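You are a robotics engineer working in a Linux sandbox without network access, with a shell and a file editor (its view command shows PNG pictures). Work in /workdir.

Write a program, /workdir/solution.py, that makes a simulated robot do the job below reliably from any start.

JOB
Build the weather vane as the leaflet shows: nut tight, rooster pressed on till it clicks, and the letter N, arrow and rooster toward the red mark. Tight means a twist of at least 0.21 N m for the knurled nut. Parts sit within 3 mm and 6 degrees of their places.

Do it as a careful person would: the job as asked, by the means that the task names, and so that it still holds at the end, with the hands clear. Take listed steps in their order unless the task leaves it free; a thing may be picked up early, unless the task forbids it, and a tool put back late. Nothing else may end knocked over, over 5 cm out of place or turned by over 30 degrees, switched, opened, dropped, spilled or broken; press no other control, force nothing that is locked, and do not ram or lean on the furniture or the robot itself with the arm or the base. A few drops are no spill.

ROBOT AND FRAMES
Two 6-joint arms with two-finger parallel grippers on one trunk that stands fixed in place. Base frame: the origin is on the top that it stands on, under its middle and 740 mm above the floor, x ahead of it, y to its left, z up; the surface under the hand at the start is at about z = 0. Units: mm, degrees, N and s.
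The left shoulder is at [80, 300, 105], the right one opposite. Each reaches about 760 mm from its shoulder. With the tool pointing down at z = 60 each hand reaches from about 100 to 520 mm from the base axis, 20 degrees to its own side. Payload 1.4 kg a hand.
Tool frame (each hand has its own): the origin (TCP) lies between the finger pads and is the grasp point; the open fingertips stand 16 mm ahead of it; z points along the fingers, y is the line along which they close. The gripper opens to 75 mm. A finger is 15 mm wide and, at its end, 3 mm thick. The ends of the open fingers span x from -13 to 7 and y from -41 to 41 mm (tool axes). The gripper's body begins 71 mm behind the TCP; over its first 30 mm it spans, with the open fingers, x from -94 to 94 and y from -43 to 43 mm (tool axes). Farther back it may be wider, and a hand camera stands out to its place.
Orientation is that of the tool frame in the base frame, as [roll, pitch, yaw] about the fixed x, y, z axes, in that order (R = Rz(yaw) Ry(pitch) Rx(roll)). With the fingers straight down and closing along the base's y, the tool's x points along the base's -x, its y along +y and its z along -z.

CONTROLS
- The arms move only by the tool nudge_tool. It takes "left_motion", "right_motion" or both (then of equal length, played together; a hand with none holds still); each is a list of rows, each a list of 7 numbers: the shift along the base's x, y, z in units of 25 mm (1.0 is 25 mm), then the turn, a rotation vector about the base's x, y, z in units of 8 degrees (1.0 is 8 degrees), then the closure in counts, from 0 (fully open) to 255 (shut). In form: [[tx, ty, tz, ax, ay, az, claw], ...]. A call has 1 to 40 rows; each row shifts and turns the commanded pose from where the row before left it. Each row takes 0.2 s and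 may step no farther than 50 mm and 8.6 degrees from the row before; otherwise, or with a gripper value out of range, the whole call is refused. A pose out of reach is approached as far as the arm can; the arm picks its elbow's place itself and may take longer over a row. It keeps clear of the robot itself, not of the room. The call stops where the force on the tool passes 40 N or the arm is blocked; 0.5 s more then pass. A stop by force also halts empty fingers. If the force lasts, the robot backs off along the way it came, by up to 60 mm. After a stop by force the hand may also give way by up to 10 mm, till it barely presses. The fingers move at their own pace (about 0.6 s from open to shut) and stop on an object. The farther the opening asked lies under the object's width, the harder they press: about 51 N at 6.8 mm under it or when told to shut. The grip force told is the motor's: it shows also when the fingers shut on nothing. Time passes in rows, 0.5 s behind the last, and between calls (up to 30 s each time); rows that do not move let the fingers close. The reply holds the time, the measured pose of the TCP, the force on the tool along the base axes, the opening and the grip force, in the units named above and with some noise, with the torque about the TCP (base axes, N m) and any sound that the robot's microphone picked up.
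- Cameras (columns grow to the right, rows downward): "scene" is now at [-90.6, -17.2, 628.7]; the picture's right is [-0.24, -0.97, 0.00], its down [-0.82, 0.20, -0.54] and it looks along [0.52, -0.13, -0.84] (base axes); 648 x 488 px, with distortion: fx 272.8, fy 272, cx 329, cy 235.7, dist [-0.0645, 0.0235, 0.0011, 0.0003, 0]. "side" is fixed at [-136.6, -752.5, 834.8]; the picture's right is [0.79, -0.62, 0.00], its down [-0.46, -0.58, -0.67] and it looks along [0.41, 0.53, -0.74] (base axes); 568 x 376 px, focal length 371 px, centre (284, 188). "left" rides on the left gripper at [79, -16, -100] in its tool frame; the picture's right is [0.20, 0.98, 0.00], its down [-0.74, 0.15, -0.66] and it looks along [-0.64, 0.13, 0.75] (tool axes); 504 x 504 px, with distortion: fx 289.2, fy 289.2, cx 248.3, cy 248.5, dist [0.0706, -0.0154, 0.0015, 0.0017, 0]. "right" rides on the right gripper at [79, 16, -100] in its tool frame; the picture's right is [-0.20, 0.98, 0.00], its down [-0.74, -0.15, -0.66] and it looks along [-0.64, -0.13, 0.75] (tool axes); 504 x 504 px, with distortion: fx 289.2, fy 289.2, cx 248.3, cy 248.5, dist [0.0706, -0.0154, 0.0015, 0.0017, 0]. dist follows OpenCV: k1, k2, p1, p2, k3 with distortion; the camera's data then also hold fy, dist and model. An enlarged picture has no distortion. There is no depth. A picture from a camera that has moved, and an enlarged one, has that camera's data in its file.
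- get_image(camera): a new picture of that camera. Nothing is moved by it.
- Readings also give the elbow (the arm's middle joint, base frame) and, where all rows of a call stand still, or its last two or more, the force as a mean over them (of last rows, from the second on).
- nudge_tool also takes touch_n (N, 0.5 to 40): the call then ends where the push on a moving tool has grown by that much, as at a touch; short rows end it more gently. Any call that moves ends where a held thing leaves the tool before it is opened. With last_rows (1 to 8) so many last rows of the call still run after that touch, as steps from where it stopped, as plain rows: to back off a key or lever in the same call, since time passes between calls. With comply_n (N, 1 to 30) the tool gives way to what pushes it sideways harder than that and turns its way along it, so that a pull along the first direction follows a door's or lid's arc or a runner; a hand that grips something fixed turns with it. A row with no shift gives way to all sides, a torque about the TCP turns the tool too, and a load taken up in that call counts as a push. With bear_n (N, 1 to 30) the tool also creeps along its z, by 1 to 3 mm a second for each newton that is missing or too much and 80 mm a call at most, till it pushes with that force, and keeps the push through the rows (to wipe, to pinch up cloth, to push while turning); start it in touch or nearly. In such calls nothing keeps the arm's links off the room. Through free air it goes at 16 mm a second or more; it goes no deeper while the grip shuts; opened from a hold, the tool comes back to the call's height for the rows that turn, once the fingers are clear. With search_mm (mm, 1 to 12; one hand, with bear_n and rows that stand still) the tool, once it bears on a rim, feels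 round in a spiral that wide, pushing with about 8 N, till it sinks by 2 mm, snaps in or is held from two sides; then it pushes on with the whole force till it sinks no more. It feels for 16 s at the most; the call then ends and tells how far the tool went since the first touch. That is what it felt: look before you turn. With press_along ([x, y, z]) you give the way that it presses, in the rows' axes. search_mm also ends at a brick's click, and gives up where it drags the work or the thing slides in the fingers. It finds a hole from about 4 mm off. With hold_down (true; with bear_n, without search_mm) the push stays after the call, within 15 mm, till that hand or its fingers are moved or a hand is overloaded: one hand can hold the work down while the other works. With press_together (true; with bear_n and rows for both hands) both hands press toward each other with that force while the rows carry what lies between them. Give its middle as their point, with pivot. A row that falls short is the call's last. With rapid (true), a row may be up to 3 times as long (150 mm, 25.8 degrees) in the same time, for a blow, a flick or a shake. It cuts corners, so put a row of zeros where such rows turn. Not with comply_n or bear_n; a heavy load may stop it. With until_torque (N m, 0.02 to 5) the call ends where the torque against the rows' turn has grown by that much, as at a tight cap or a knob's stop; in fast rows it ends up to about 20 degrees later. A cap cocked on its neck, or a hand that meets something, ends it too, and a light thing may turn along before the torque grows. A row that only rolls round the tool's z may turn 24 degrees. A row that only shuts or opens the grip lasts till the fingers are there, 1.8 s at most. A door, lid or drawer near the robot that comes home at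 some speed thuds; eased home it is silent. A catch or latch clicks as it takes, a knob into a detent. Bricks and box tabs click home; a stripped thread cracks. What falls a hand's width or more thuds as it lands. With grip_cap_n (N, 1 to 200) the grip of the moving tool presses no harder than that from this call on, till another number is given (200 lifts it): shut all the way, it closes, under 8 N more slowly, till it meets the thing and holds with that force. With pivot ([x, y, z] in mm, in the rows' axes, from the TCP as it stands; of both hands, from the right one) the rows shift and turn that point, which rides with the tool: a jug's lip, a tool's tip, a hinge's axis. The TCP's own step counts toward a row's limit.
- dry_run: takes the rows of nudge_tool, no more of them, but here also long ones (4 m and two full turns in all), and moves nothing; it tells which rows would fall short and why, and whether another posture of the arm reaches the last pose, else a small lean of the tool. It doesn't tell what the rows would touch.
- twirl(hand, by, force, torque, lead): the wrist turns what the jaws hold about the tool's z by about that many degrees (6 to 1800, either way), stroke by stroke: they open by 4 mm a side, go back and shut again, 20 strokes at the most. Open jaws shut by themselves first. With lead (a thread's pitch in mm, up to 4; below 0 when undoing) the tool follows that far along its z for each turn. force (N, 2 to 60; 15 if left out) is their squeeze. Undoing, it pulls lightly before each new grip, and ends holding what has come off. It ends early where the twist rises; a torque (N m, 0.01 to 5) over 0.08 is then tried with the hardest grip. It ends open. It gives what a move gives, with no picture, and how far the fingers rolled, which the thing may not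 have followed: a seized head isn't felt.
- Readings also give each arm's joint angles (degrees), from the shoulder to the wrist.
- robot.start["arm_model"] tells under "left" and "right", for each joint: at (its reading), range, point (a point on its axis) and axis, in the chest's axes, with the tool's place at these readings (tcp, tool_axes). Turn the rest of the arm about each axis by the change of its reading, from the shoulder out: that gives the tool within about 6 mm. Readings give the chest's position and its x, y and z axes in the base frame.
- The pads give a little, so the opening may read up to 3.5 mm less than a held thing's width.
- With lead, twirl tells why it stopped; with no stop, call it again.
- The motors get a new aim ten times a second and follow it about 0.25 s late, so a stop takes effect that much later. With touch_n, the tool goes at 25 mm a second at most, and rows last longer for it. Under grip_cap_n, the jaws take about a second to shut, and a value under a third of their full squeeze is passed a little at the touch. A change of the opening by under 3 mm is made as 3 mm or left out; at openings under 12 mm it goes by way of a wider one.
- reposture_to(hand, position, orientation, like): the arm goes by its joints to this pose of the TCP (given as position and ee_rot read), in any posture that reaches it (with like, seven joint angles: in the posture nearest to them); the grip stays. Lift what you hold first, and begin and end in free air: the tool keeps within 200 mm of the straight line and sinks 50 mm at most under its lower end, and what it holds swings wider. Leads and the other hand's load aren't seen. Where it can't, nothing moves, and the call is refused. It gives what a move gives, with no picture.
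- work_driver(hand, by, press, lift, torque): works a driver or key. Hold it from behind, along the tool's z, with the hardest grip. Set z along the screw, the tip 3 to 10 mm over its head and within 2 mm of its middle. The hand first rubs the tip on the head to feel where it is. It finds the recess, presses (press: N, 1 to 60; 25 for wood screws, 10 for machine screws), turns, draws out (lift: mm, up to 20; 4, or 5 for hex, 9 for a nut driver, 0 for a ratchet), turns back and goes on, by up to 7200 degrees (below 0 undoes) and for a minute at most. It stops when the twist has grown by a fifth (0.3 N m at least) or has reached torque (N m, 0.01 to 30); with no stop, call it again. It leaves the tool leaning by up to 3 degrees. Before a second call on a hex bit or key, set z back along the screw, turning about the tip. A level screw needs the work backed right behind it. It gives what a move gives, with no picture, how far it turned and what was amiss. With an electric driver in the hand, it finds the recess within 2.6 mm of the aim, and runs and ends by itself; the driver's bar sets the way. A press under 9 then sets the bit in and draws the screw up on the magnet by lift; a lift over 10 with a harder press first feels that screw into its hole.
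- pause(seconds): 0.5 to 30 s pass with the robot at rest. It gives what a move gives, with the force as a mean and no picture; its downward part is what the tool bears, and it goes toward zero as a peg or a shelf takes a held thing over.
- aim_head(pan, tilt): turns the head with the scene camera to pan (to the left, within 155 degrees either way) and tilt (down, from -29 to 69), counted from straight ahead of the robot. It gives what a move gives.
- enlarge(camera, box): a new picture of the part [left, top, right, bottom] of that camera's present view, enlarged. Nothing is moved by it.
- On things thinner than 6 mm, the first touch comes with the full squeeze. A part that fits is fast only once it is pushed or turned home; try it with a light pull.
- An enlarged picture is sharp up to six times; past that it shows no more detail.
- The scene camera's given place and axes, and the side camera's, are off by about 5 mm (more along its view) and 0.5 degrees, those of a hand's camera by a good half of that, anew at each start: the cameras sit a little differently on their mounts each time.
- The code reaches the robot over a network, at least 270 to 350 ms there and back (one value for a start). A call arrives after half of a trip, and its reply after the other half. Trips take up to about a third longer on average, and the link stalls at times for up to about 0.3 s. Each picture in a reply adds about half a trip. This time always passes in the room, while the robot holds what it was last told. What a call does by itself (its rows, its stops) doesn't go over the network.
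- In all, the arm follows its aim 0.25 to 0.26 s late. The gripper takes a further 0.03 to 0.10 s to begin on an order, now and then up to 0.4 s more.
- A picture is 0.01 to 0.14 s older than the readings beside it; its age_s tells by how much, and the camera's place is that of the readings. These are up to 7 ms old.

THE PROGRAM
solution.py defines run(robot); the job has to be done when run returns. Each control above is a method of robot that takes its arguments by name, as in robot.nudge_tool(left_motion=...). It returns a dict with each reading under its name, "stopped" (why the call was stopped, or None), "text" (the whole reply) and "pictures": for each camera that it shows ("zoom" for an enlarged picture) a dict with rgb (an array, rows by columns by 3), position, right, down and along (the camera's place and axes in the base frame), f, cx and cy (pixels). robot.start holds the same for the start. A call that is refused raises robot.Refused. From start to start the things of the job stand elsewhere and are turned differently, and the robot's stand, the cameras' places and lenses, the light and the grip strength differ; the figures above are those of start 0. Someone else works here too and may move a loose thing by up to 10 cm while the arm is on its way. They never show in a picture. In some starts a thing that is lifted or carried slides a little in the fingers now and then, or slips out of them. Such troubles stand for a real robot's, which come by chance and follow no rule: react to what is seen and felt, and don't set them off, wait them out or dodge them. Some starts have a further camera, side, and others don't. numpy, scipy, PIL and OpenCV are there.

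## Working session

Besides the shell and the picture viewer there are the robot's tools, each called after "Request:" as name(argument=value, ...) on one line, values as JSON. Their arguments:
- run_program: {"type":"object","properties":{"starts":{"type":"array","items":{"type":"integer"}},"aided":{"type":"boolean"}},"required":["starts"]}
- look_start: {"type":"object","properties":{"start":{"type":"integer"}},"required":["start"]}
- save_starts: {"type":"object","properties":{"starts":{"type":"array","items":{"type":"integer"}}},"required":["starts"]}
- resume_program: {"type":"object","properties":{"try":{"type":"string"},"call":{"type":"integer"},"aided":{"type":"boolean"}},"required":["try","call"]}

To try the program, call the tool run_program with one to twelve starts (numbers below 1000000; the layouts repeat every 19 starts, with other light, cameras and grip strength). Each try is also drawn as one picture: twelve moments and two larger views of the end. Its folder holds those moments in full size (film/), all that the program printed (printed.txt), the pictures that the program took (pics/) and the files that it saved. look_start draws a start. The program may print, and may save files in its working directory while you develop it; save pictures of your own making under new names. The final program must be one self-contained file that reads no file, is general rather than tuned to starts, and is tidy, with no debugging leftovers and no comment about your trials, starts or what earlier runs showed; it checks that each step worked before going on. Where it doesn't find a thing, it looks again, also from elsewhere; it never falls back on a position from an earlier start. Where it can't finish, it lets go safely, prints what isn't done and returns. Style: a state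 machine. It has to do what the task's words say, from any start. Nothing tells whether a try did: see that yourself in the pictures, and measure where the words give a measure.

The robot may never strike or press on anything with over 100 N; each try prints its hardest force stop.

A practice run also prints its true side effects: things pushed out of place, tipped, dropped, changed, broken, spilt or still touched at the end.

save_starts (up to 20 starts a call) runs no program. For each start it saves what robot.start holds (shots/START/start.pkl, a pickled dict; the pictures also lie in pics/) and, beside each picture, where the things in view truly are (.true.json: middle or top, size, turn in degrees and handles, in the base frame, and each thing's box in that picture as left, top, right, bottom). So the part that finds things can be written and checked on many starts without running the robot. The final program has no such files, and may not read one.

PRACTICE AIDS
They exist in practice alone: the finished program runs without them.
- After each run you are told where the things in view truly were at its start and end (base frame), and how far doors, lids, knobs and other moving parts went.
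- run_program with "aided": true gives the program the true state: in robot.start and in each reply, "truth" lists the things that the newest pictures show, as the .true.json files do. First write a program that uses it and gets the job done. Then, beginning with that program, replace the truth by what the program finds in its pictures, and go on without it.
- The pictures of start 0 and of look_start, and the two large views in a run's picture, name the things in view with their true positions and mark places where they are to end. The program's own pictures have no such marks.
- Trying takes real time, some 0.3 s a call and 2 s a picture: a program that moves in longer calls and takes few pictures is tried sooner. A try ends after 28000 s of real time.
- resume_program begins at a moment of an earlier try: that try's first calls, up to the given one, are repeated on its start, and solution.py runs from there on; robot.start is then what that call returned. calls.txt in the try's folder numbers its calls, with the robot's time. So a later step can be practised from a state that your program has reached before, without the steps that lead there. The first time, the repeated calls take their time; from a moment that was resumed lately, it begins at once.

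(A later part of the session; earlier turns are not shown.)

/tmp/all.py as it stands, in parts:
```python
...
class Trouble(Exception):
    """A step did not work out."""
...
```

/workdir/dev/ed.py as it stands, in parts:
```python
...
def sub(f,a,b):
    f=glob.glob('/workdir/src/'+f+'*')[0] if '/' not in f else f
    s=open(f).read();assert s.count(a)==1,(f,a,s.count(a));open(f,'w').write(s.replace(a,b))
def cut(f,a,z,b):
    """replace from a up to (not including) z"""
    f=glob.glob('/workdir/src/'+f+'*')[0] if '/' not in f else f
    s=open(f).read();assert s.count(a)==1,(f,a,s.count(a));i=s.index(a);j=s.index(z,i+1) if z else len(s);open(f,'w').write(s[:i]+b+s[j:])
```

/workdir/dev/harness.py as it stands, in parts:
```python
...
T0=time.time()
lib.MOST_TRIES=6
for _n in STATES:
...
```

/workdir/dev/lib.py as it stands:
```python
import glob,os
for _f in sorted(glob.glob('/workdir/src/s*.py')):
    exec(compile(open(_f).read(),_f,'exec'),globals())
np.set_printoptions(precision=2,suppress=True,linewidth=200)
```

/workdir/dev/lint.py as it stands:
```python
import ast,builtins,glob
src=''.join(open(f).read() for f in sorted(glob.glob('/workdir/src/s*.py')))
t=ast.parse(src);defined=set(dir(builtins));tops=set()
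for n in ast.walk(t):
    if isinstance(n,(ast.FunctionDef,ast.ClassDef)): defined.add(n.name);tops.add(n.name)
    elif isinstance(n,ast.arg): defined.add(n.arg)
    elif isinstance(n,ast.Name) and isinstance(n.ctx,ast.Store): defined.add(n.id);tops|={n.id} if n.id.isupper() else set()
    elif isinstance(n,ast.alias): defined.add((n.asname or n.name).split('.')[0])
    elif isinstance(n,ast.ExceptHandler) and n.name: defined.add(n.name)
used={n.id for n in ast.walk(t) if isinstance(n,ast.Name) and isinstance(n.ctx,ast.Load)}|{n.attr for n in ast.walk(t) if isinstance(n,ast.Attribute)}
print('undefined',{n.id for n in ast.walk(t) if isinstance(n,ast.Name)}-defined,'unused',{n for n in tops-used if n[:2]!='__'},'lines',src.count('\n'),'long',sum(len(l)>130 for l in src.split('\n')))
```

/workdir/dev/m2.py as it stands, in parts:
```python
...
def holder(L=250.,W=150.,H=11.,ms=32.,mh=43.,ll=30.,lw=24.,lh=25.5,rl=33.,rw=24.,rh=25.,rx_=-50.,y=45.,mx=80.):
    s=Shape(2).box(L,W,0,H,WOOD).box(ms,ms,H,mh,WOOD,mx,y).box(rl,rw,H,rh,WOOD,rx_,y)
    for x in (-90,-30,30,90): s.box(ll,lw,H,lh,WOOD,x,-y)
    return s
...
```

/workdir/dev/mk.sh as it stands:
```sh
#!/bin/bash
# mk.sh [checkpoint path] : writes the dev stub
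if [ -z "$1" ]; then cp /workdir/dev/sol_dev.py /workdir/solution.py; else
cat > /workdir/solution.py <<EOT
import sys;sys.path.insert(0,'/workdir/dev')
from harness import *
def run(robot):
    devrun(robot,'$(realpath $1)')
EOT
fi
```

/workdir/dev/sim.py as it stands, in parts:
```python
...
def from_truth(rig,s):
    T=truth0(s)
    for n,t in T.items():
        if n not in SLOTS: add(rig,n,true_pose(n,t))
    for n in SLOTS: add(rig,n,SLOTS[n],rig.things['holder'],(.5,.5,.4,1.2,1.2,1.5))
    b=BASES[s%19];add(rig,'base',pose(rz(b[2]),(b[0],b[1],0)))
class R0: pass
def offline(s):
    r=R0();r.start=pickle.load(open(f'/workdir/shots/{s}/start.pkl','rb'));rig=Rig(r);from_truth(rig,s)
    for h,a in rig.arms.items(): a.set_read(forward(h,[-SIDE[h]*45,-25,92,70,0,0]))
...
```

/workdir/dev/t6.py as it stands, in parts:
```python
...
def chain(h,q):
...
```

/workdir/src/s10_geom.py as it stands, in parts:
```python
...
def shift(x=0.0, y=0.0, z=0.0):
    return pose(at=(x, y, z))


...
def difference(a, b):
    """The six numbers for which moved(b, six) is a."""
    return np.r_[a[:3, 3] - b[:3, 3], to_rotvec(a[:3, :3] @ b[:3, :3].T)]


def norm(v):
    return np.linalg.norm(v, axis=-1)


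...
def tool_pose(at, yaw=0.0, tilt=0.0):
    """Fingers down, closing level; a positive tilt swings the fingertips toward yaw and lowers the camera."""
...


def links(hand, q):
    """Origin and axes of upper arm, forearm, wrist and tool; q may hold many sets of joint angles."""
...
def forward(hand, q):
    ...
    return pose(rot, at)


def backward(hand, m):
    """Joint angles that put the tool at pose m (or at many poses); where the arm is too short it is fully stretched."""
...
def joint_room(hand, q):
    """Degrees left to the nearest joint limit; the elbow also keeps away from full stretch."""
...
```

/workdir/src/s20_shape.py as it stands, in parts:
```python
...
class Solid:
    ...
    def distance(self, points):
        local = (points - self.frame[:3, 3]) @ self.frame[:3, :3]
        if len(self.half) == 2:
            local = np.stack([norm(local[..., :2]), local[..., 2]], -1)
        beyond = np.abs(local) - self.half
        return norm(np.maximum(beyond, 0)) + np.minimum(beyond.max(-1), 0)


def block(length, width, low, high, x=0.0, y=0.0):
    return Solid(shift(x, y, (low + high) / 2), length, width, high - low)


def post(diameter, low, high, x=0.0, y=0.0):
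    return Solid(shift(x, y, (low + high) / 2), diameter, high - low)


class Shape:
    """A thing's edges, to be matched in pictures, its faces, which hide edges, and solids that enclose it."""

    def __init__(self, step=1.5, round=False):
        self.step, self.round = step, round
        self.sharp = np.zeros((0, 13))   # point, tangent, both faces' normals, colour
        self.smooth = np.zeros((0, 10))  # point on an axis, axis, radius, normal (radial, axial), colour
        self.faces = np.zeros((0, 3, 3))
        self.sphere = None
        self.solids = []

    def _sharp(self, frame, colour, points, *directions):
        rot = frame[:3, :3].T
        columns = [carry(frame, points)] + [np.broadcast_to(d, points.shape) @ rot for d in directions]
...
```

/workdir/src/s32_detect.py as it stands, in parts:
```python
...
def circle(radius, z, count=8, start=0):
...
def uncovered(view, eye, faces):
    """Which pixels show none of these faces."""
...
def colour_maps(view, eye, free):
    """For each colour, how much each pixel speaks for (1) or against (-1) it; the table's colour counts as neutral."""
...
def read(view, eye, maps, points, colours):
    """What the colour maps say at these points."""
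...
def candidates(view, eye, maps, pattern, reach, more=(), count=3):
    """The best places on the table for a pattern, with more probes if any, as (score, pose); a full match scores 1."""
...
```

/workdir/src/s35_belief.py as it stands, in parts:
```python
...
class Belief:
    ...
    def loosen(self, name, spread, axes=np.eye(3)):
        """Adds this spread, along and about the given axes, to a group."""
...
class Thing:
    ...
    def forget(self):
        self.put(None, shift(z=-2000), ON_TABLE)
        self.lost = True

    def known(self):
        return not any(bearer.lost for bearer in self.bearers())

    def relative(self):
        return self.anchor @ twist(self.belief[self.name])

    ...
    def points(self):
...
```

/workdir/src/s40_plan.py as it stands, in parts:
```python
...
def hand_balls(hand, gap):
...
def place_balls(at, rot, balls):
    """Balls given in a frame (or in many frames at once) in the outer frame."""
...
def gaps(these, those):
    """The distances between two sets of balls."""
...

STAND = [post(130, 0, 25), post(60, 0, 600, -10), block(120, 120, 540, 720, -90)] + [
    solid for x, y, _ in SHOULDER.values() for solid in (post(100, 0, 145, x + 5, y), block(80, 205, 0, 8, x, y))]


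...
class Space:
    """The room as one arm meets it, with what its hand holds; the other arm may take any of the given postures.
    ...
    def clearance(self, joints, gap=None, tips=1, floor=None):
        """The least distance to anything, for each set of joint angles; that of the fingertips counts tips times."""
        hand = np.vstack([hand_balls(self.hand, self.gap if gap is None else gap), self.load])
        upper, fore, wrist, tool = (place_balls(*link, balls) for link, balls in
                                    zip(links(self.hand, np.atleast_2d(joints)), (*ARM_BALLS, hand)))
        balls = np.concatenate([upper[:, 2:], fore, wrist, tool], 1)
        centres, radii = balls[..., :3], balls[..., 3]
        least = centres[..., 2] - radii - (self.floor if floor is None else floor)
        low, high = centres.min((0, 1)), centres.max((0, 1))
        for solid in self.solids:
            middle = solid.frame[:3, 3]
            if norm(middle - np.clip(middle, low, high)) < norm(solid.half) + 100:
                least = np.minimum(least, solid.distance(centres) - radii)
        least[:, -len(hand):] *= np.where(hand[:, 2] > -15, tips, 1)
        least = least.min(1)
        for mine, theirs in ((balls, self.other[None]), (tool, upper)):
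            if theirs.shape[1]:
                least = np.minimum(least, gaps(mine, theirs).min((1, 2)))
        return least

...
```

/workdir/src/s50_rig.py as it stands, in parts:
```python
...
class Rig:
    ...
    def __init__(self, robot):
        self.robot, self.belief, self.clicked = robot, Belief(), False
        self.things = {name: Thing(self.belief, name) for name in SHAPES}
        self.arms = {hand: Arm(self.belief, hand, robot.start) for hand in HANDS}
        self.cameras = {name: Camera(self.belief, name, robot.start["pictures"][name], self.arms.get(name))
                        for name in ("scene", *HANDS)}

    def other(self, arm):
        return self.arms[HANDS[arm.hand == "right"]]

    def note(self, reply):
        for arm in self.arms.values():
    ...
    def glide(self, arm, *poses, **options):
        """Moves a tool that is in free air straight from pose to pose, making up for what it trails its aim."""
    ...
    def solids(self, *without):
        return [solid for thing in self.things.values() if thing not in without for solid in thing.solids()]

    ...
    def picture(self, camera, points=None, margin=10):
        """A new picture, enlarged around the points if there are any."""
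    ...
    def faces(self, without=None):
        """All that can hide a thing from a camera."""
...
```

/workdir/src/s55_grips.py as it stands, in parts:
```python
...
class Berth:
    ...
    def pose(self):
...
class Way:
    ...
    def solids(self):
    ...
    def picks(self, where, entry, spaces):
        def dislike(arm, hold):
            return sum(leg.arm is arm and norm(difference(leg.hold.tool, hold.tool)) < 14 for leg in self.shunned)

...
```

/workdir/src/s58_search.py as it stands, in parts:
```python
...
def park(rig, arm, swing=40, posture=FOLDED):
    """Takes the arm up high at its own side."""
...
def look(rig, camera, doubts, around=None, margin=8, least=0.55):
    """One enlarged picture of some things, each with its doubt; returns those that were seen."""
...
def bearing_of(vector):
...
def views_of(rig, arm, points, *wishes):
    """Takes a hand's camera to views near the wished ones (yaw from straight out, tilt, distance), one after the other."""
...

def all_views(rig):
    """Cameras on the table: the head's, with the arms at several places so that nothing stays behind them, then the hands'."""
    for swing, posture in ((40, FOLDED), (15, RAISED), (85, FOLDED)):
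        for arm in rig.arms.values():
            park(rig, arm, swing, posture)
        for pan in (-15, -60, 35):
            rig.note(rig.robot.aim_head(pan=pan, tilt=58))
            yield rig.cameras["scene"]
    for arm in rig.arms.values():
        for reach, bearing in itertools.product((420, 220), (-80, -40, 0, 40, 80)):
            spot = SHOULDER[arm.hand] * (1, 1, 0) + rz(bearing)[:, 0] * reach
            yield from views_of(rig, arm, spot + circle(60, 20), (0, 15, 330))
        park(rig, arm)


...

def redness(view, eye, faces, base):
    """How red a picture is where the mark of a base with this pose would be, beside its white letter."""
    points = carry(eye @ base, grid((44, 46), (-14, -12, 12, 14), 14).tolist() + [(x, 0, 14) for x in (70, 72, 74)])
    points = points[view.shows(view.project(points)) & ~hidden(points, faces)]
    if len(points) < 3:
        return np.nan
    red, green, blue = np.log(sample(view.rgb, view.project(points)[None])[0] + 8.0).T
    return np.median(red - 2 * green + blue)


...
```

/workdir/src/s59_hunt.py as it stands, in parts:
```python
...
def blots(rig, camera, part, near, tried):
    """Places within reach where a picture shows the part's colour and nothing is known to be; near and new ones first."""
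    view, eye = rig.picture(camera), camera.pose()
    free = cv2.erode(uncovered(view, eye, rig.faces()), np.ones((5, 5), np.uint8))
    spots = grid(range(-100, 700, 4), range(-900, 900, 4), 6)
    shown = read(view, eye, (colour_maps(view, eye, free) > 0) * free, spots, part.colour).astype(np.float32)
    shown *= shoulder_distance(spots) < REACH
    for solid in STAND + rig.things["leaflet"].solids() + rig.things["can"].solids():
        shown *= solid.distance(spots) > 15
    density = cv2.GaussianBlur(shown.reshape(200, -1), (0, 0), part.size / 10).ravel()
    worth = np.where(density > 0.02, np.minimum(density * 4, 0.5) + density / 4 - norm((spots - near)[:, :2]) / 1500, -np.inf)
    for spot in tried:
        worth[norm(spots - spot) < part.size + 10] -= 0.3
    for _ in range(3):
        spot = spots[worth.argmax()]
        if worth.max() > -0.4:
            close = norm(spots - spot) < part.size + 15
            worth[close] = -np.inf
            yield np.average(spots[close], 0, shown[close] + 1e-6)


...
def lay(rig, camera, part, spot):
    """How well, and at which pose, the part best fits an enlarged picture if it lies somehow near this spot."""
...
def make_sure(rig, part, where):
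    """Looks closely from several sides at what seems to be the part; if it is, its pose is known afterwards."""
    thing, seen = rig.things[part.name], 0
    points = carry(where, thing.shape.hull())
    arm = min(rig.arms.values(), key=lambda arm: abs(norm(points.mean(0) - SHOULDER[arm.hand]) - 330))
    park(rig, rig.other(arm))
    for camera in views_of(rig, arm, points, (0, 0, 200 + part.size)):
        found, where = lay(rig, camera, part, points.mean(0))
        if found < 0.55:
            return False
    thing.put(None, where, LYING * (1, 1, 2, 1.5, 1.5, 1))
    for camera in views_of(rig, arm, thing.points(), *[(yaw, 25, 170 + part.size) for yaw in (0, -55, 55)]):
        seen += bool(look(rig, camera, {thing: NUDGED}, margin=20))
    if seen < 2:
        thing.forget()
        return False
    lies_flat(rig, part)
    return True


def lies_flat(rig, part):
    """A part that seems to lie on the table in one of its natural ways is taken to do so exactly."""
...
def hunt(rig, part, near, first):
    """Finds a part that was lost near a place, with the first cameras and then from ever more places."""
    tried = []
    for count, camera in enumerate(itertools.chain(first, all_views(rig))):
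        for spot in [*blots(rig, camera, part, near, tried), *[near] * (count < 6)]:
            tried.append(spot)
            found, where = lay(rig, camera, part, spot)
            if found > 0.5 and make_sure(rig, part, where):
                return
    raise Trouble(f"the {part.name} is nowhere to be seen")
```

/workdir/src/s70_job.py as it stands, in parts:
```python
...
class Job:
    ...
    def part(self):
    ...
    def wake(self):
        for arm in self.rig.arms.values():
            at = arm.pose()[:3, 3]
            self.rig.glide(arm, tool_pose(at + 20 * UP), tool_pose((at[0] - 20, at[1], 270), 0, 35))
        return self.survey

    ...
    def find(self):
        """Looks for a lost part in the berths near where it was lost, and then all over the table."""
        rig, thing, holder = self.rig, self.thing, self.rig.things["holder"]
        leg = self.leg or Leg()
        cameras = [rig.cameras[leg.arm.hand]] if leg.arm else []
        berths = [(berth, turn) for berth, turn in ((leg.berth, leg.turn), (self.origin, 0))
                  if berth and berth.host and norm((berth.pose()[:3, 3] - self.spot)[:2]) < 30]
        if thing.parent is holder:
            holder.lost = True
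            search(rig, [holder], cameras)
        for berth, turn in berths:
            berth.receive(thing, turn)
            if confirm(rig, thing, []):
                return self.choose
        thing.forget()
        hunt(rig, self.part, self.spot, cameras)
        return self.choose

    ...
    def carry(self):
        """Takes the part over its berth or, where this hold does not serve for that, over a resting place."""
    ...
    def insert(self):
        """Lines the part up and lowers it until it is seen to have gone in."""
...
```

```bash
cd /workdir; cp -r src src_bak2; cat dev/ed.py; cat > /tmp/e.py <<'E'
import sys;sys.path.insert(0,'/workdir/dev')
from ed import *
sub('s20','''        return norm(np.maximum(beyond, 0)) + np.minimum(beyond.max(-1), 0)

''','''        return norm(np.maximum(beyond, 0)) + np.minimum(beyond.max(-1), 0)

    def near(self, low, high):
        middle = self.frame[:3, 3]
        return norm(middle - np.clip(middle, low, high)) < norm(self.half) + 100


class Fence:
    """The end of the room that counts as free: it lies a little beyond the robot and the things of the job."""
    SIDES = rz(np.arange(0, 360, 10))[..., 0]

    def __init__(self):
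        self.extent = np.full(len(self.SIDES), -np.inf)

    def admit(self, point):
        self.extent = np.maximum(self.extent, self.SIDES @ point + 270)

    def distance(self, points):
        return (self.extent - points @ self.SIDES.T).min(-1)

    def near(self, low, high):
        return self.distance(np.array(list(itertools.product(*zip(low, high))))).min() < 100

''')
sub('s40','''            middle = solid.frame[:3, 3]
            if norm(middle - np.clip(middle, low, high)) < norm(solid.half) + 100:
''','''            if solid.near(low, high):
''')
sub('s40','''STAND = [post(130, 0, 25), post(60, 0, 600, -10), block(120, 120, 540, 720, -90)] + [
    solid for x, y, _ in SHOULDER.values() for solid in (post(100, 0, 145, x + 5, y), block(80, 205, 0, 8, x, y))]
''','''# the robot's fixed parts, with the distance that it keeps from them by itself
STAND = [post(146, 0, 33), post(80, 0, 600, -10), block(120, 120, 540, 720, -90)] + [
    solid for x, y, _ in SHOULDER.values() for solid in (post(134, 0, 155, x + 5, y), block(104, 229, 0, 20, x, y))]
''')
sub('s50','''                        for name in ("scene", *HANDS)}
''','''                        for name in ("scene", *HANDS)}
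        self.fence = Fence()
        for arm in self.arms.values():
            self.fence.admit(SHOULDER[arm.hand])
            self.fence.admit(arm.read[:3, 3])
''')
sub('s50','''if thing not in without for solid in thing.solids()]''','''if thing not in without for solid in thing.solids()] + [self.fence]''')
sub('s35','''        self.put(None, shift(z=-2000), ON_TABLE)
        self.lost = True
''','''        self.put(None, shift(z=-2000), ON_TABLE)
        self.lost, self.hint = True, 0

    def suspect(self, where, hint):
        """A lost thing is kept where most speaks for it, so that the arms avoid that place and look at it."""
        if hint > self.hint:
            self.anchor, self.hint = where, hint
''')
cut('s58','def all_views','def redness','''def close_views(rig, points, *wishes):
    """Views of the points by the hand that is better placed for it."""
    arm = min(rig.arms.values(), key=lambda arm: abs(norm(points.mean(0) - SHOULDER[arm.hand]) - 330))
    park(rig, rig.other(arm))
    yield from views_of(rig, arm, points, *wishes)


def all_views(rig, things):
    """Cameras on the table: the head's, with the arms at several places so that nothing stays behind them, and the hands'."""
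    for aside in (None, (40, FOLDED), (15, RAISED), (85, FOLDED)):
        for arm in rig.arms.values() if aside else ():
            park(rig, arm, *aside)
        for pan in (-15, -60, 35):
            rig.note(rig.robot.aim_head(pan=pan, tilt=58))
            yield rig.cameras["scene"]
        for thing in things if aside else ():
            if thing.lost and thing.hint:
                thing.hint = 0
                yield from close_views(rig, thing.points(), (0, 10, 330))
    for shoulder, bearing, reach in itertools.product(SHOULDER.values(), (-80, -40, 0, 40, 80), (420, 220)):
        yield from close_views(rig, shoulder * (1, 1, 0) + rz(bearing)[:, 0] * reach + circle(60, 20), (0, 15, 330))


def scan(rig, camera, things):
    """Searches one wide picture for things that stand on the table; each find is checked in an enlarged picture."""
    view, eye = rig.picture(camera), camera.pose()
    maps = colour_maps(view, eye, uncovered(view, eye, rig.faces()))
    for thing in things:
        obstacle = thing.name in OBSTACLES
        more = [np.c_[carry(other.anchor, LOOKS[name][:, :3]), LOOKS[name][:, 3:]]
                for name, other in rig.things.items() if other.parent is thing and name in LOOKS]
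        free = maps * uncovered(view, eye, rig.faces())
        for score, where in candidates(view, eye, free, PATTERNS[thing.name], np.inf if obstacle else REACH, more):
            if score > (0.7 if obstacle else 0.55):
                before = thing.anchor
                thing.put(None, where, ON_TABLE + TIPPY.get(thing.name, 0))
                if obstacle or look(rig, camera, {thing: None}, margin=25, least=0.42 if more and score > 0.75 else 0.5):
                    rig.belief.loosen(thing.name, (3, 3, 0.3, 0.1, 0.1, 0.7))
                    break
                thing.anchor, thing.lost = before, True
            if not obstacle:
                thing.suspect(where, score)
        if not thing.lost and not obstacle:
            rig.fence.admit(thing.pose()[:3, 3])


def search(rig, things, first=()):
    """Looks for lost things, with the first cameras and then from ever more places; obstacles may well be absent."""
    for count, camera in enumerate(itertools.chain(first, all_views(rig, things))):
        scan(rig, camera, [thing for thing in things if thing.lost])
        missing = [thing.name for thing in things if thing.lost and (thing.name not in OBSTACLES or count < 5)]
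        if not missing:
            return
    raise Trouble("nowhere to be seen: " + ", ".join(missing))


''')
sub('s59','''    arm = min(rig.arms.values(), key=lambda arm: abs(norm(points.mean(0) - SHOULDER[arm.hand]) - 330))
    park(rig, rig.other(arm))
    for camera in views_of(rig, arm, points, (0, 0, 200 + part.size)):''','''    thing.suspect(where, 1)
    for camera in close_views(rig, points, (0, 0, 200 + part.size)):''')
sub('s59','''        if found < 0.55:
            return False
''','''        if found < 0.55:
            thing.forget()
            return False
''')
sub('s59','''views_of(rig, arm, thing.points(), *[(yaw''','''close_views(rig, thing.points(), *[(yaw''')
sub('s59','''    lies_flat(rig, part)
    return True''','''    lies_flat(rig, part)
    rig.fence.admit(thing.pose()[:3, 3])
    return True''')
sub('s59','''    tried = []
    for count, camera in enumerate(itertools.chain(first, all_views(rig))):
        for spot in [*blots(rig, camera, part, near, tried), *[near] * (count < 6)]:
            tried.append(spot)
            found, where = lay(rig, camera, part, spot)
            if found > 0.5 and make_sure(rig, part, where):
                return
''','''    thing, tried = rig.things[part.name], []
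    thing.forget()
    for count, camera in enumerate(itertools.chain(first, all_views(rig, [thing]))):
        for spot in [*blots(rig, camera, part, near, tried), *[near] * (count < 8)]:
            tried.append(spot)
            found, where = lay(rig, camera, part, spot)
            if found <= 0.5:
                thing.suspect(where, found)
            elif make_sure(rig, part, where):
                return
''')
sub('s59','''shown *= solid.distance(spots) > 15''','''shown *= solid.distance(spots) > 5''')
sub('s70','''        thing.forget()
        hunt(''','''        hunt(''')
sub('s70','''            at = arm.pose()[:3, 3]
            self.rig.glide(arm, tool_pose(at + 20 * UP), tool_pose((at[0] - 20, at[1], 270), 0, 35))
''','''            yaw = bearing_of(arm.read[:3, 3] - SHOULDER[arm.hand])
            raised = tool_pose((*arm.read[:2, 3] - 20 * rz(yaw)[:2, 0], 270), yaw, 35)
            self.rig.glide(arm, shift(z=20) @ arm.pose(), raised)
''')
sub('s55','''            return sum(leg.arm is arm''','''            return 2 * sum(leg.arm is arm''')
E
python3 /tmp/e.py; cat dev/sim2.py; grep -n "def lay" -A3 src/s59_hunt.py
```

```text
import glob
def sub(f,a,b):
    f=glob.glob('/workdir/src/'+f+'*')[0] if '/' not in f else f
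    s=open(f).read();assert s.count(a)==1,(f,a,s.count(a));open(f,'w').write(s.replace(a,b))
def cut(f,a,z,b):
    """replace from a up to (not including) z"""
    f=glob.glob('/workdir/src/'+f+'*')[0] if '/' not in f else f
    s=open(f).read();assert s.count(a)==1,(f,a,s.count(a));i=s.index(a);j=s.index(z,i+1) if z else len(s);open(f,'w').write(s[:i]+b+s[j:])
from sim import *
def tilt_of(h): return round(np.arctan2(-h.tool[2,0],-h.tool[2,2])/DEG)
def rest_arms(rig):
    for h,a in rig.arms.items(): a.set_read(forward(h,[-SIDE[h]*45,-25,92,70,0,0]));a.load=None;a.gap=75
import lib
def follow(rig,p,n=5):
    th=rig.things[p.name];t=''
    job=Job.__new__(Job);job.rig=rig;job.todo=[p];job.shunned=[]
    def fake(rig,wanted,slack): a=rig.things['arrow'];a.anchor=a.anchor@spin(wanted-arrow_heading(rig))
    for n in range(n):
        if p.name=='rooster' and not isinstance(th.parent,Arm):
            old,lib.swing=lib.swing,fake;job.offer_arrow();lib.swing=old
        pl=job.way().next_leg(job.goal())
        if not pl: t+='NONE';break
        t+='%s%d/%.1f%s'%(pl.arm.hand[0].upper()+('e' if p.host=='cross' and pl.hold.width>9 else ''),tilt_of(pl.hold),pl.cost-pl.berth.shortfall(pl.hold)/25,'@%d'%(pl.turn if p.name=='arrow' else arrow_heading(rig)) if p.name in('arrow','rooster') and pl.berth.final else '')
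        if pl.side[1]: t+='s%d'%pl.side[1]
        rest_arms(rig)
        if pl.berth.aloft:
            pl.arm.set_read(shift(z=HOVER)@pl.berth.place()@pl.hold.tool);pl.arm.gap=pl.hold.width;pl.arm.load=th
            th.put(pl.arm,inverse(pl.hold.tool),ON_TABLE/8);t+='~'
        else:
            th.put(pl.berth.host,pl.berth.seat@spin(pl.turn)@pl.berth.rest,ON_TABLE,pl.berth.entry)
            if pl.berth.final: break
            t+='>' if lean(pl.berth.rest)<5 else '_'
    else: t+='LOOP'
    rest_arms(rig)
    return t
if __name__=='__main__':
    import sys
    only=[a for a in sys.argv[1:] if not a.isdigit()];ss=[int(a) for a in sys.argv[1:] if a.isdigit()]
    for s in ss or range(19):
        rig=offline(s);o=[];t0=time.time()
        for p in PARTS.values():
            if not only or p.name in only: o.append(p.name[:3]+':'+follow(rig,p))
            rig.things[p.name].put(rig.things[p.host],p.seat,ON_TABLE)
        print(s,' '.join(o),'%.1fs'%(time.time()-t0),flush=True)
34:def lay(rig, camera, part, spot):
35-    """How well, and at which pose, the part best fits an enlarged picture if it lies somehow near this spot."""
36-    shape, reach = SHAPES[part.name], 0.3 * part.size + 30
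37-    spot = np.r_[spot[:2], ground(rig, spot)]
```

```bash
cd /workdir; nproc; cat > /tmp/e.py <<'E'
import sys;sys.path.insert(0,'/workdir/dev')
from ed import *
sub('s70','''            holder.lost = True
''','''            holder.lost, holder.hint = True, 1
''')
sub('/workdir/dev/sim.py','''(b[0],b[1],0)))
''','''(b[0],b[1],0)))
    for n,t in rig.things.items():
        if n not in OBSTACLES and n not in SLOTS and t.known(): rig.fence.admit(t.pose()[:3,3])
''')
E
python3 /tmp/e.py; cd dev; (OMP_NUM_THREADS=1 python3 sim2.py 0 1 2 3 4 5 6 7 8 9 > /tmp/a1.txt 2>&1 &  OMP_NUM_THREADS=1 python3 sim2.py 10 11 12 13 14 15 16 17 18 > /tmp/a2.txt 2>&1; wait); cat /tmp/a1.txt /tmp/a2.txt | sed 's/[a-zA-Z]*://g'
```

```text
2
0 R64/0.3 R46/1.5 L46/1.4 R42/0.4 L24/1.9 R28/2.8>Re36/0.7 R32/0.1 Re36/1.6 L50/2.9 R34/0.3 L50/0.8@105 R48/0.3@-45 35.0s
1 R64/0.4 R46/1.5 R46/1.4 R38/0.4 L32/0.5 Re32/1.6 R32/0.1 L32/2.7>R32/0.5 R34/0.6 R-26/3.0>R34/0.1 R38/0.7@315 R48/0.3@-59 26.9s
2 R64/0.3 L46/1.5 R-18/4.8>L46/1.4 R46/0.7 Le32/1.0 L20/3.1>R44/0.5 R44/0.4 L32/1.0 R42/0.3 R38/0.2 L42/0.9@330 L46/0.9@-119 57.4s
3 R64/0.2 R42/1.5 R50/1.6 R38/0.4 L56/0.8 Re36/1.5 R32/0.5 R24/1.4 R34/0.0 R34/0.1 R38/1.0@270 R48/0.7@-105 31.0s
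4 R48/0.6 R46/1.5 R46/1.7 R34/0.3 Re32/1.0 Re32/1.4 R24/0.9 R24/0.9 R34/0.1 R34/0.1 R38/0.2@0 R48/0.8@-75 23.7s
5 L64/0.5 R42/1.7 R46/1.4 R38/0.4 L48/0.8 Re32/1.7 R32/0.1 L28/2.6>R32/0.4 R34/0.0 R-10/2.5>R34/0.2 L30/2.5>R54/0.3@0 R48/0.3@-75 32.8s
6 R64/0.3 R46/1.5 R46/1.4 R38/0.3 Re32/1.1 Re36/1.5 R32/0.2 L28/2.5>R28/0.4 R42/0.8 R34/0.3 R54/0.5@0 R48/0.4@-59 25.1s
7 R72/0.2 L46/1.8 L38/1.6 L38/0.4 Le32/1.3 Le32/1.8 L28/0.2 L-12/3.6>L28/0.4 L34/0.0 L34/0.1 L42/0.1@0 L48/0.5@-90 30.8s
8 R64/0.4 R46/1.5 R38/1.7 R38/0.6 L36/1.3 Re52/1.7 R32/0.2 Re40/1.0 R-30/4.0>R34/0.0 R34/0.4 R38/0.9@315 R50/0.4@-45 29.2s
9 R64/0.4 R46/1.5 R46/1.4 R42/1.0 L40/0.7 Re56/1.4 R32/0.2 Re40/0.9 R34/0.0 R34/0.1 R42/0.9@225 R48/0.4@-59 25.2s
10 R64/0.4 R46/1.5 R46/1.4 R42/0.5 L40/0.9 Re56/1.5 R32/0.2 Re36/0.9 R34/0.0 R38/0.4 R38/1.4@225 R48/0.4@-45 29.1s
11 R64/0.3 R46/1.5 L50/1.6 R42/0.4 R36/1.4 R28/2.7>Re32/0.6 R32/0.1 Re32/2.4 R34/0.0 R30/2.3 R46/0.2@15 R48/0.3@-45 24.6s
12 L64/0.4 L46/1.5 L46/1.4 L46/0.5 L12/3.2>Le32/0.6 L32/2.8 L36/0.7 L32/0.5 R42/0.4 R42/0.2 L42/0.4@345 L44/3.4@-119s-8 28.0s
13 R64/0.4 R46/1.5 R46/1.4 L34/2.6>R42/0.4 L36/1.1 Re56/1.5 R32/0.2 Re36/0.8 R34/0.3 R34/0.1 L38/3.5>R42/0.9@240 R56/1.4@-29 23.7s
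14 R64/0.3 L46/1.8 R46/1.4 R46/0.5 Le32/1.0 L20/3.3>R52/0.8 R44/0.5 L32/1.3 R38/0.3 R38/0.2 L42/0.3@330 L48/1.0@-119 44.3s
15 L64/0.5 L46/1.7 L46/1.4 R46/0.8 L8/3.3>Le32/0.5 L40/2.6 L44/0.9 L36/0.7 R42/0.1 R-14/2.5>L38/0.2 L42/0.3@330 L46/3.5@45s4 30.3s
16 R64/0.3 R46/1.6 L46/1.4 R46/0.8 Le24/1.6 L4/3.2>Re36/0.4 R44/0.4 L36/0.9 L38/0.0 R38/0.2 L42/0.7@120 L46/2.1@-119 24.3s
17 R64/0.3 L46/1.5 R46/1.5 R42/0.4 L4/3.1>L40/0.3 R32/3.0>Re32/0.5 R32/0.1 Re36/1.4 R34/0.0 R34/0.1 L50/1.0@315 R48/0.3@-45 28.8s
18 R64/0.1 R46/1.6 R46/1.6 R38/0.4 R32/1.9 R28/2.7>Re32/0.7 R32/0.1 L28/2.8>R28/0.4 R34/0.1 R30/0.7 R54/0.7@0 R48/0.2@-59 26.5s
```

```bash
cd /workdir; cat > /tmp/r.py <<'E'
import sys;sys.path.insert(0,'/workdir/dev')
from lib import *
import pickle,re
from scipy.optimize import differential_evolution
D=pickle.load(open('runs/029_start9/probe.pkl','rb'))
st=pickle.load(open('shots/9/start.pkl','rb'));a=st['right_ee_rot'];q0=backward('right',pose(rz(a[2])@ry(a[1])@rx(a[0]),st['right_position']))
def parts(q):
    up,fo,wr,to=(place_balls(*l,b) for l,b in zip(links('right',q),(*ARM_BALLS,hand_balls('right',75))))
    B=np.vstack([fo,wr,to]);o=[(s.distance(B[:,:3])-B[:,3]) for s in STAND[:2]+STAND[3:5]]+[np.r_[np.full(10,99),gaps(to,up).min(1)]]
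    return np.array([x[:-4].min() for x in o]+[x[-1] for x in o])
X=[];Y=[]
for M,q,t in D:
    way=np.linspace(q0,q,25)
    m=re.search(r'short: row (\d+)',t);first=int(m.group(1)) if m else 25
    for r in range(max(first-2,1),min(first+1,25)):
        X.append(parts(way[r]));Y.append(r>=first)
X=np.array(X);Y=np.array(Y)
for j in range(10):
    o=np.delete(X,j,1).min(1)
    print(j,'ok',np.sort(X[~Y,j])[:14].round(),'bad',np.sort(X[Y&(o>X[:,j]-8),j]).round())
for at in ((181.4,-163.2,52),(185,-162,48),(202.7,-160,27.3)):
    M=tool_pose(at,13,42);print(backward('right',M).round(),parts(backward('right',M)).round())
E
python3 /tmp/r.py | cut -c1-250; grep -n "^7[2-4]\b" runs/028_start41/calls.txt | cut -c1-200
```

```text
0 ok [-10.  -8.  -6.  -3.  -2.  -2.  -1.   1.   2.   3.   3.   4.   6.   8.] bad [-18. -18. -16. -13. -11. -11.  -8.  -2.  -2.  21.]
1 ok [-39. -31. -19. -18. -17. -12.  -9.  -6.  -2.   2.   3.   4.   4.   7.] bad [-53. -33. -22.  -8.  -8.  -8.  -7.   0.   3.   4.]
2 ok [-16. -14. -10. -10. -10.  -8.  -7.  -7.  -6.  -6.  -5.  -4.  -4.  -3.] bad [-16. -14. -10. -10.  -9.  -7.  15.]
3 ok [-9. -4. -2. -1.  1.  1.  2.  5.  7.  8.  9. 10. 10. 11.] bad [-12.  -9.  -5.  -4.   1.   5.   6.  16.  23.]
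4 ok [16. 22. 24. 24. 25. 28. 29. 30. 31. 32. 33. 34. 35. 36.] bad []
5 ok [-3.  1.  3.  9.  9. 20. 28. 32. 34. 34. 43. 45. 46. 48.] bad [2.]
6 ok [-8.  1. 21. 22. 25. 28. 33. 34. 36. 38. 41. 42. 42. 43.] bad []
7 ok [-25. -25. -22. -21. -21. -20. -18. -18. -18. -15. -14. -12. -12. -10.] bad [-25. -24. -23. -14. -12. -11. -11.  -7.  -5.   3.   5.  15.  19.]
8 ok [ 3.  5. 11. 18. 20. 20. 21. 22. 25. 25. 25. 26. 26. 28.] bad [13. 23.]
9 ok [-11.  -6.  -6.  -6.  -4.   1.   1.   2.   2.   3.   5.   7.   7.   8.] bad [-14.  19.]
[ 69. -42. 153.  43. -34. -48.] [114. 114.  40.  71.  80. 101. 130.  39.  37.  99.]
[ 68. -41. 153.  40. -33. -47.] [114. 117.  42.  71.  80.  99. 130.  40.  33. 102.]
[ 62. -38. 158.  29. -30. -40.] [117. 135.  41.  54.  80.  99. 135.  43.  14. 115.]
72:72 163.0 s enlarge
73:73 166.4 s nudge_tool
74:74 166.8 s enlarge
```

```bash
cd /workdir; cat > /tmp/r2.py <<'E'
exec(open('/tmp/r.py').read().split('X=[];Y=[]')[0])
import harness
for f in ('ck_0076_recover_sleeve','ck_0085_recover_sleeve'):
    job=pickle.load(open(f'runs/028_start41/{f}.pkl','rb'))[0];a=job.rig.arms['right']
    print(a.joints.round(),parts(a.joints).round(),backward('right',a.aim).round(),parts(backward('right',a.aim)).round())
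E
python3 /tmp/r2.py
```

```text
[ 69. -46. 155.  41. -32. -45.] [115. 121.  34.  71.  75. 105. 135.  33.  33.  97.] [ 60. -42. 160.  27. -28. -36.] [118. 141.  31.  51.  75. 105. 141.  36.  10. 112.]
[ 68. -48. 155.  41. -31. -44.] [116. 124.  32.  71.  73. 109. 139.  29.  34.  92.] [ 61. -42. 160.  27. -28. -36.] [118. 141.  32.  52.  75. 105. 141.  36.  11. 112.]
```

```bash
cd /workdir; cat > solution.py <<'E'
import sys;sys.path.insert(0,'/workdir/dev')
from lib import *
import pickle
def run(robot):
    rig=Rig(robot);rnd=np.random.default_rng(2);out=[]
    arm=rig.arms['right']
    for k in range(300):
        while 1:
            at=SHOULDER['right']*(1,1,0)+rz(rnd.uniform(-80,80))[:,0]*rnd.uniform(130,260)+UP*rnd.uniform(12,90)
            M=tool_pose(at,bearing_of(np.array(at)-SHOULDER['right'])+rnd.uniform(-80,80),rnd.uniform(15,70))
            q=backward('right',M)
            if joint_room('right',q)>3 and 3<Space('right',50,[]).clearance(q,tips=4)[0] and q[2]>145: break
        mid=q*(1,0,0,1,1,1)+(0,-10,125,0,0,0)
        qs=np.r_[np.linspace(arm.joints,mid,10),np.linspace(mid,q,26)[1:]]
        way=[forward('right',x) for x in qs]
        steps=[difference(b,a) for a,b in zip([arm.read]+way[1:],way[1:])]
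        rows=[[float(v) for v in (*s[:3]/25,*s[3:]/8,80)] for s in steps]
        try: r=robot.dry_run(right_motion=rows)
        except robot.Refused as e: print('refused',e);continue
        out.append((qs,r['text']))
    pickle.dump(out,open('probe.pkl','wb'))
E
```

```text
(no output)
```

Request:
run_program(starts=[3])

```text
start 3: the program ran to its end; ended at 102 s after 300 calls; force stops 0; side effects: none; picture: runs/030_start3/film.png
truly, at the start (base frame, mm): vane mast middle [279.0, 31.0, 115.0], turned -41.0 degrees; spacer sleeve middle [210.0, -169.0, 13.0], turned -178.0 degrees; large copper ball middle [688.0, -493.0, 25.0], turned -100.0 degrees; compass cross middle [571.0, -286.0, 12.0], turned 120.0 degrees; north letter middle [137.0, 35.0, 41.0], turned -41.0 degrees; east letter middle [228.0, -43.0, 41.0], turned -41.0 degrees; south letter middle [92.0, 74.0, 41.0], turned -41.0 degrees; west letter middle [182.0, -4.0, 41.0], turned -41.0 degrees; small copper ball middle [304.0, -348.0, 16.0], turned -85.0 degrees; vane arrow middle [457.0, 29.0, 23.0], turned -145.0 degrees; knurled nut middle [393.0, -574.0, 7.0], turned 8.0 degrees; copper rooster middle [174.0, 122.0, 70.0], turned -41.0 degrees; porch watering can middle [382.0, 382.0, 151.0], turned -40.0 degrees; arrow stand middle [304.0, 120.0, 16.0], turned -45.0 degrees; letter holder middle [189.0, 49.0, 22.0], turned -41.0 degrees; weather vane leaflet middle [828.0, -169.0, 133.0], turned -38.0 degrees
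truly, at the end (base frame, mm): vane mast middle [279.0, 31.0, 115.0], turned -41.0 degrees; spacer sleeve middle [210.0, -169.0, 13.0], turned -178.0 degrees; large copper ball middle [688.0, -493.0, 25.0], turned -100.0 degrees; compass cross middle [571.0, -286.0, 12.0], turned 120.0 degrees; north letter middle [137.0, 35.0, 41.0], turned -41.0 degrees; east letter middle [228.0, -43.0, 41.0], turned -41.0 degrees; south letter middle [92.0, 74.0, 41.0], turned -41.0 degrees; west letter middle [182.0, -4.0, 41.0], turned -41.0 degrees; small copper ball middle [304.0, -348.0, 16.0], turned -85.0 degrees; vane arrow middle [457.0, 29.0, 23.0], turned -145.0 degrees; knurled nut middle [393.0, -574.0, 7.0], turned 8.0 degrees; copper rooster middle [174.0, 122.0, 70.0], turned -41.0 degrees; porch watering can middle [382.0, 382.0, 151.0], turned -40.0 degrees; arrow stand middle [304.0, 120.0, 16.0], turned -45.0 degrees; letter holder middle [189.0, 49.0, 22.0], turned -41.0 degrees; weather vane leaflet middle [828.0, -169.0, 133.0], turned -38.0 degrees
```

```bash
cd /workdir; cat > /tmp/r2.py <<'E'
import sys;sys.path.insert(0,'/workdir/dev')
from lib import *
import pickle,re
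def parts(q):
    up,fo,wr,to=(place_balls(*l,b) for l,b in zip(links('right',q),(*ARM_BALLS,hand_balls('right',52))))
    B=np.vstack([fo,wr,to]);o=[(s.distance(B[:,:3])-B[:,3]) for s in STAND[3:5]]
    return np.array([x[:10].min() for x in o[:1]]+[x[10:-4].min() for x in o]+[x[-1] for x in o]+[gaps(to,up).min(),gaps(wr,up).min()]),int(o[0][10:-4].argmin())
D=pickle.load(open('runs/030_start3/probe.pkl','rb'))
HB=hand_balls('right',52);n=0
for qs,t in D:
    m=re.search(r'short: row (\d+)',t)
    if m:
        r=int(m.group(1));p,k=parts(qs[r]);print(qs[r].round(),p.round(),HB[k].round(),'' if 'body' in t else t[20:120])
    else: n+=1
print(n)
X=np.array([parts(qs[-1])[0] for qs,t in D if 'every' in t]);print(np.sort(X,0)[:12].round().T)
E
python3 /tmp/r2.py | cut -c1-200 | tail -60
```

```text
[ 24. -27. 148.  70.  47. 105.] [66. 10. 18. 32. 61. 52. 81.] [ -2.  38. -60.  12.] 
[110. -10. 125.  53. -63. -85.] [167. 145. 162. 186. 151. 157. 154.] [ -8. -30. -84.  15.] 
[-83. -34. 152.  43.  42.  63.] [60. 46. 49. 33. 20. 81. 78.] [ -8.  30. -84.  15.] 
[ 94.  -6. 119.  19. -45. -34.] [179. 226. 238. 227. 210. 214. 181.] [ -44.    0. -170.   33.] 
[ 94.  -6. 119.  43. -44. -62.] [179. 183. 186. 201. 177. 188. 171.] [ -8. -30. -84.  15.] 
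[-119.  -23.  151.   55.   53.   96.] [64. 40. 29. 55. 19. 70. 77.] [ -8.  30. -84.  15.] 
[ 88. -10. 125.  32. -39. -60.] [166. 186. 186. 209. 188. 186. 165.] [ -44.    0. -170.   33.] 
[-74. -29. 145.  66.  25.  93.] [84. 17.  9. 67. 68. 60. 94.] [ -2.  38. -48.  12.] 
[ 54. -36. 145.  61.  22.  63.] [86. 17. 20. 15. 89. 60. 96.] [ -2.  38. -60.  12.] 
[ 59. -35. 154.  23.  -3.  -4.] [58. 43. 71. 18. 30. 85. 81.] [  48.   10. -114.    7.] 
[-78. -25. 148.  61.  35.  99.] [69. 23. 15. 66. 34. 67. 83.] [ -2.  38. -60.  12.] 
[104.  -6. 119.  73. -46. -86.] [179. 110. 118. 147. 126. 120. 155.] [ -2. -38. -60.  12.] 
[ 79. -42. 157.  15.  -6.  -5.] [51. 57. 74. 38. 29. 97. 75.] [  48.   10. -114.    7.] 
[ 90. -13. 132.  17. -52. -55.] [145. 173. 188. 215. 187. 182. 156.] [ -44.    0. -170.   33.] 
[ 18. -37. 146.  66.  32.  80.] [80.  5. 32. 23. 80. 52. 90.] [ -2.  38. -60.  12.] 
[-92. -28. 143.  71.  34. 102.] [87. 14. 17. 62. 55. 53. 96.] [ -2.  38. -60.  12.] 
[-109.  -27.  148.   65.   67.   98.] [69. 33. 59. 34. 14. 65. 81.] [ -8.  30. -84.  15.] 
[ 48. -44. 157.  24. -19. -20.] [46. 43. 70. 27. 27. 87. 70.] [  48.   10. -114.    7.] 
282
[[ 3. 13. 14. 15. 15. 15. 18. 19. 19. 20. 21. 24.]
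 [ 3.  6.  6.  6.  7.  7.  7.  8.  9.  9.  9. 10.]
 [ 5.  5. 14. 15. 16. 20. 20. 20. 20. 20. 23. 25.]
 [ 3.  3.  4.  4.  5.  6.  6.  6.  7.  8.  8.  8.]
 [ 8.  9.  9.  9. 10. 11. 13. 14. 15. 16. 16. 16.]
 [47. 49. 49. 50. 50. 51. 53. 54. 55. 55. 56. 56.]
 [41. 46. 46. 49. 50. 50. 51. 51. 52. 52. 53. 53.]]
```

```bash
cd /workdir; cat > /tmp/e.py <<'E'
import sys;sys.path.insert(0,'/workdir/dev')
from ed import *
sub('s40','''    solid for x, y, _ in SHOULDER.values() for solid in (post(134, 0, 155, x + 5, y), block(104, 229, 0, 20, x, y))]''',
'''    solid for x, y, _ in SHOULDER.values()
    for solid in (post(134, 0, 155, x + 5, y), block(104, 225, 0, 52, x, y))]''')
E
python3 /tmp/e.py; python3 /tmp/r2.py | cut -c1-120 | tail -26; cd dev; python3 sim2.py sleeve "large ball" "small ball" nut 2 3 8 14 15 | cut -c1-150
```

```text
[ 24. -27. 148.  70.  47. 105.] [66. 10. -5. 32. 51. 52. 81.] [ -2.  38. -60.  12.] 
[110. -10. 125.  53. -63. -85.] [167. 145. 141. 186. 139. 157. 154.] [ -8. -30. -84.  15.] 
[-83. -34. 152.  43.  42.  63.] [ 60.  46.  25.  33. -11.  81.  78.] [ -8.  30. -84.  15.] 
[ 94.  -6. 119.  19. -45. -34.] [179. 226. 221. 227. 197. 214. 181.] [ -44.    0. -170.   33.] 
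[ 94.  -6. 119.  43. -44. -62.] [179. 183. 169. 201. 164. 188. 171.] [ -8. -30. -84.  15.] 
[-119.  -23.  151.   55.   53.   96.] [64. 40.  6. 55. 16. 70. 77.] [ -8.  30. -84.  15.] 
[ 88. -10. 125.  32. -39. -60.] [166. 186. 169. 209. 175. 186. 165.] [ -44.    0. -170.   33.] 
[-74. -29. 145.  66.  25.  93.] [84. 17. -6. 67. 40. 60. 94.] [ -2.  38. -48.  12.] 
[ 54. -36. 145.  61.  22.  63.] [86. 17. -2. 15. 62. 60. 96.] [ -2.  38. -60.  12.] 
[ 59. -35. 154.  23.  -3.  -4.] [58. 43. 39. 18. -2. 85. 81.] [  48.   10. -114.    7.] 
[-78. -25. 148.  61.  35.  99.] [69. 23. -6. 66. 17. 67. 83.] [ -2.  38. -60.  12.] 
[104.  -6. 119.  73. -46. -86.] [179. 110. 101. 147. 107. 120. 155.] [ -2. -38. -60.  12.] 
[ 79. -42. 157.  15.  -6.  -5.] [51. 57. 43. 38.  0. 97. 75.] [  48.   10. -114.    7.] 
[ 90. -13. 132.  17. -52. -55.] [145. 173. 171. 215. 177. 182. 156.] [ -44.    0. -170.   33.] 
[ 18. -37. 146.  66.  32.  80.] [80.  5. 20. 23. 56. 52. 90.] [ -2.  38. -60.  12.] 
[-92. -28. 143.  71.  34. 102.] [87. 14. -4. 62. 26. 53. 96.] [ -2.  38. -60.  12.] 
[-109.  -27.  148.   65.   67.   98.] [ 69.  33.  28.  34. -16.  65.  81.] [ -8.  30. -84.  15.] 
[ 48. -44. 157.  24. -19. -20.] [46. 43. 39. 27. -5. 87. 70.] [  48.   10. -114.    7.] 
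282
[[  3.  13.  14.  15.  15.  15.  18.  19.  19.  20.  21.  24.]
 [  3.   6.   6.   6.   7.   7.   7.   8.   9.   9.   9.  10.]
 [ -6.  -3.  -1.  -0.  -0.   2.   2.   4.   4.   5.   7.   7.]
 [  3.   3.   4.   4.   5.   6.   6.   6.   7.   8.   8.   8.]
 [-12.  -7.  -7.  -6.  -6.  -5.  -5.  -4.  -4.  -3.  -2.  -2.]
 [ 47.  49.  49.  50.  50.  51.  53.  54.  55.  55.  56.  56.]
 [ 41.  46.  46.  49.  50.  50.  51.  51.  52.  52.  53.  53.]]
2 sle:L46/1.5 lar:R-18/4.8>L46/1.4 sma:R42/0.3 nut:R38/0.2 26.8s
3 sle:R46/2.0 lar:R50/1.6 sma:R34/0.0 nut:R34/0.1 16.6s
8 sle:R46/1.5 lar:R38/2.1 sma:R-30/4.0>R34/0.0 nut:R34/0.4 25.6s
14 sle:L46/1.8 lar:R46/1.4 sma:R38/0.3 nut:R38/0.2 20.9s
15 sle:L46/1.7 lar:L46/1.4 sma:R42/0.1 nut:R-14/2.5>L38/0.2 25.4s
```

```bash
cd /workdir; sed -i 's/lib.MOST_TRIES=6/lib.MOST_TRIES=9/' dev/harness.py; dev/mk.sh; cat solution.py; cat src/s*.py > /tmp/all.py; python3 -m pyflakes /tmp/all.py 2>/dev/null | head; python3 dev/lint.py | head
```

```text
import sys;sys.path.insert(0,'/workdir/dev')
from harness import *
def run(robot):
    devrun(robot)
undefined set() unused set() lines 2710 long 7
```

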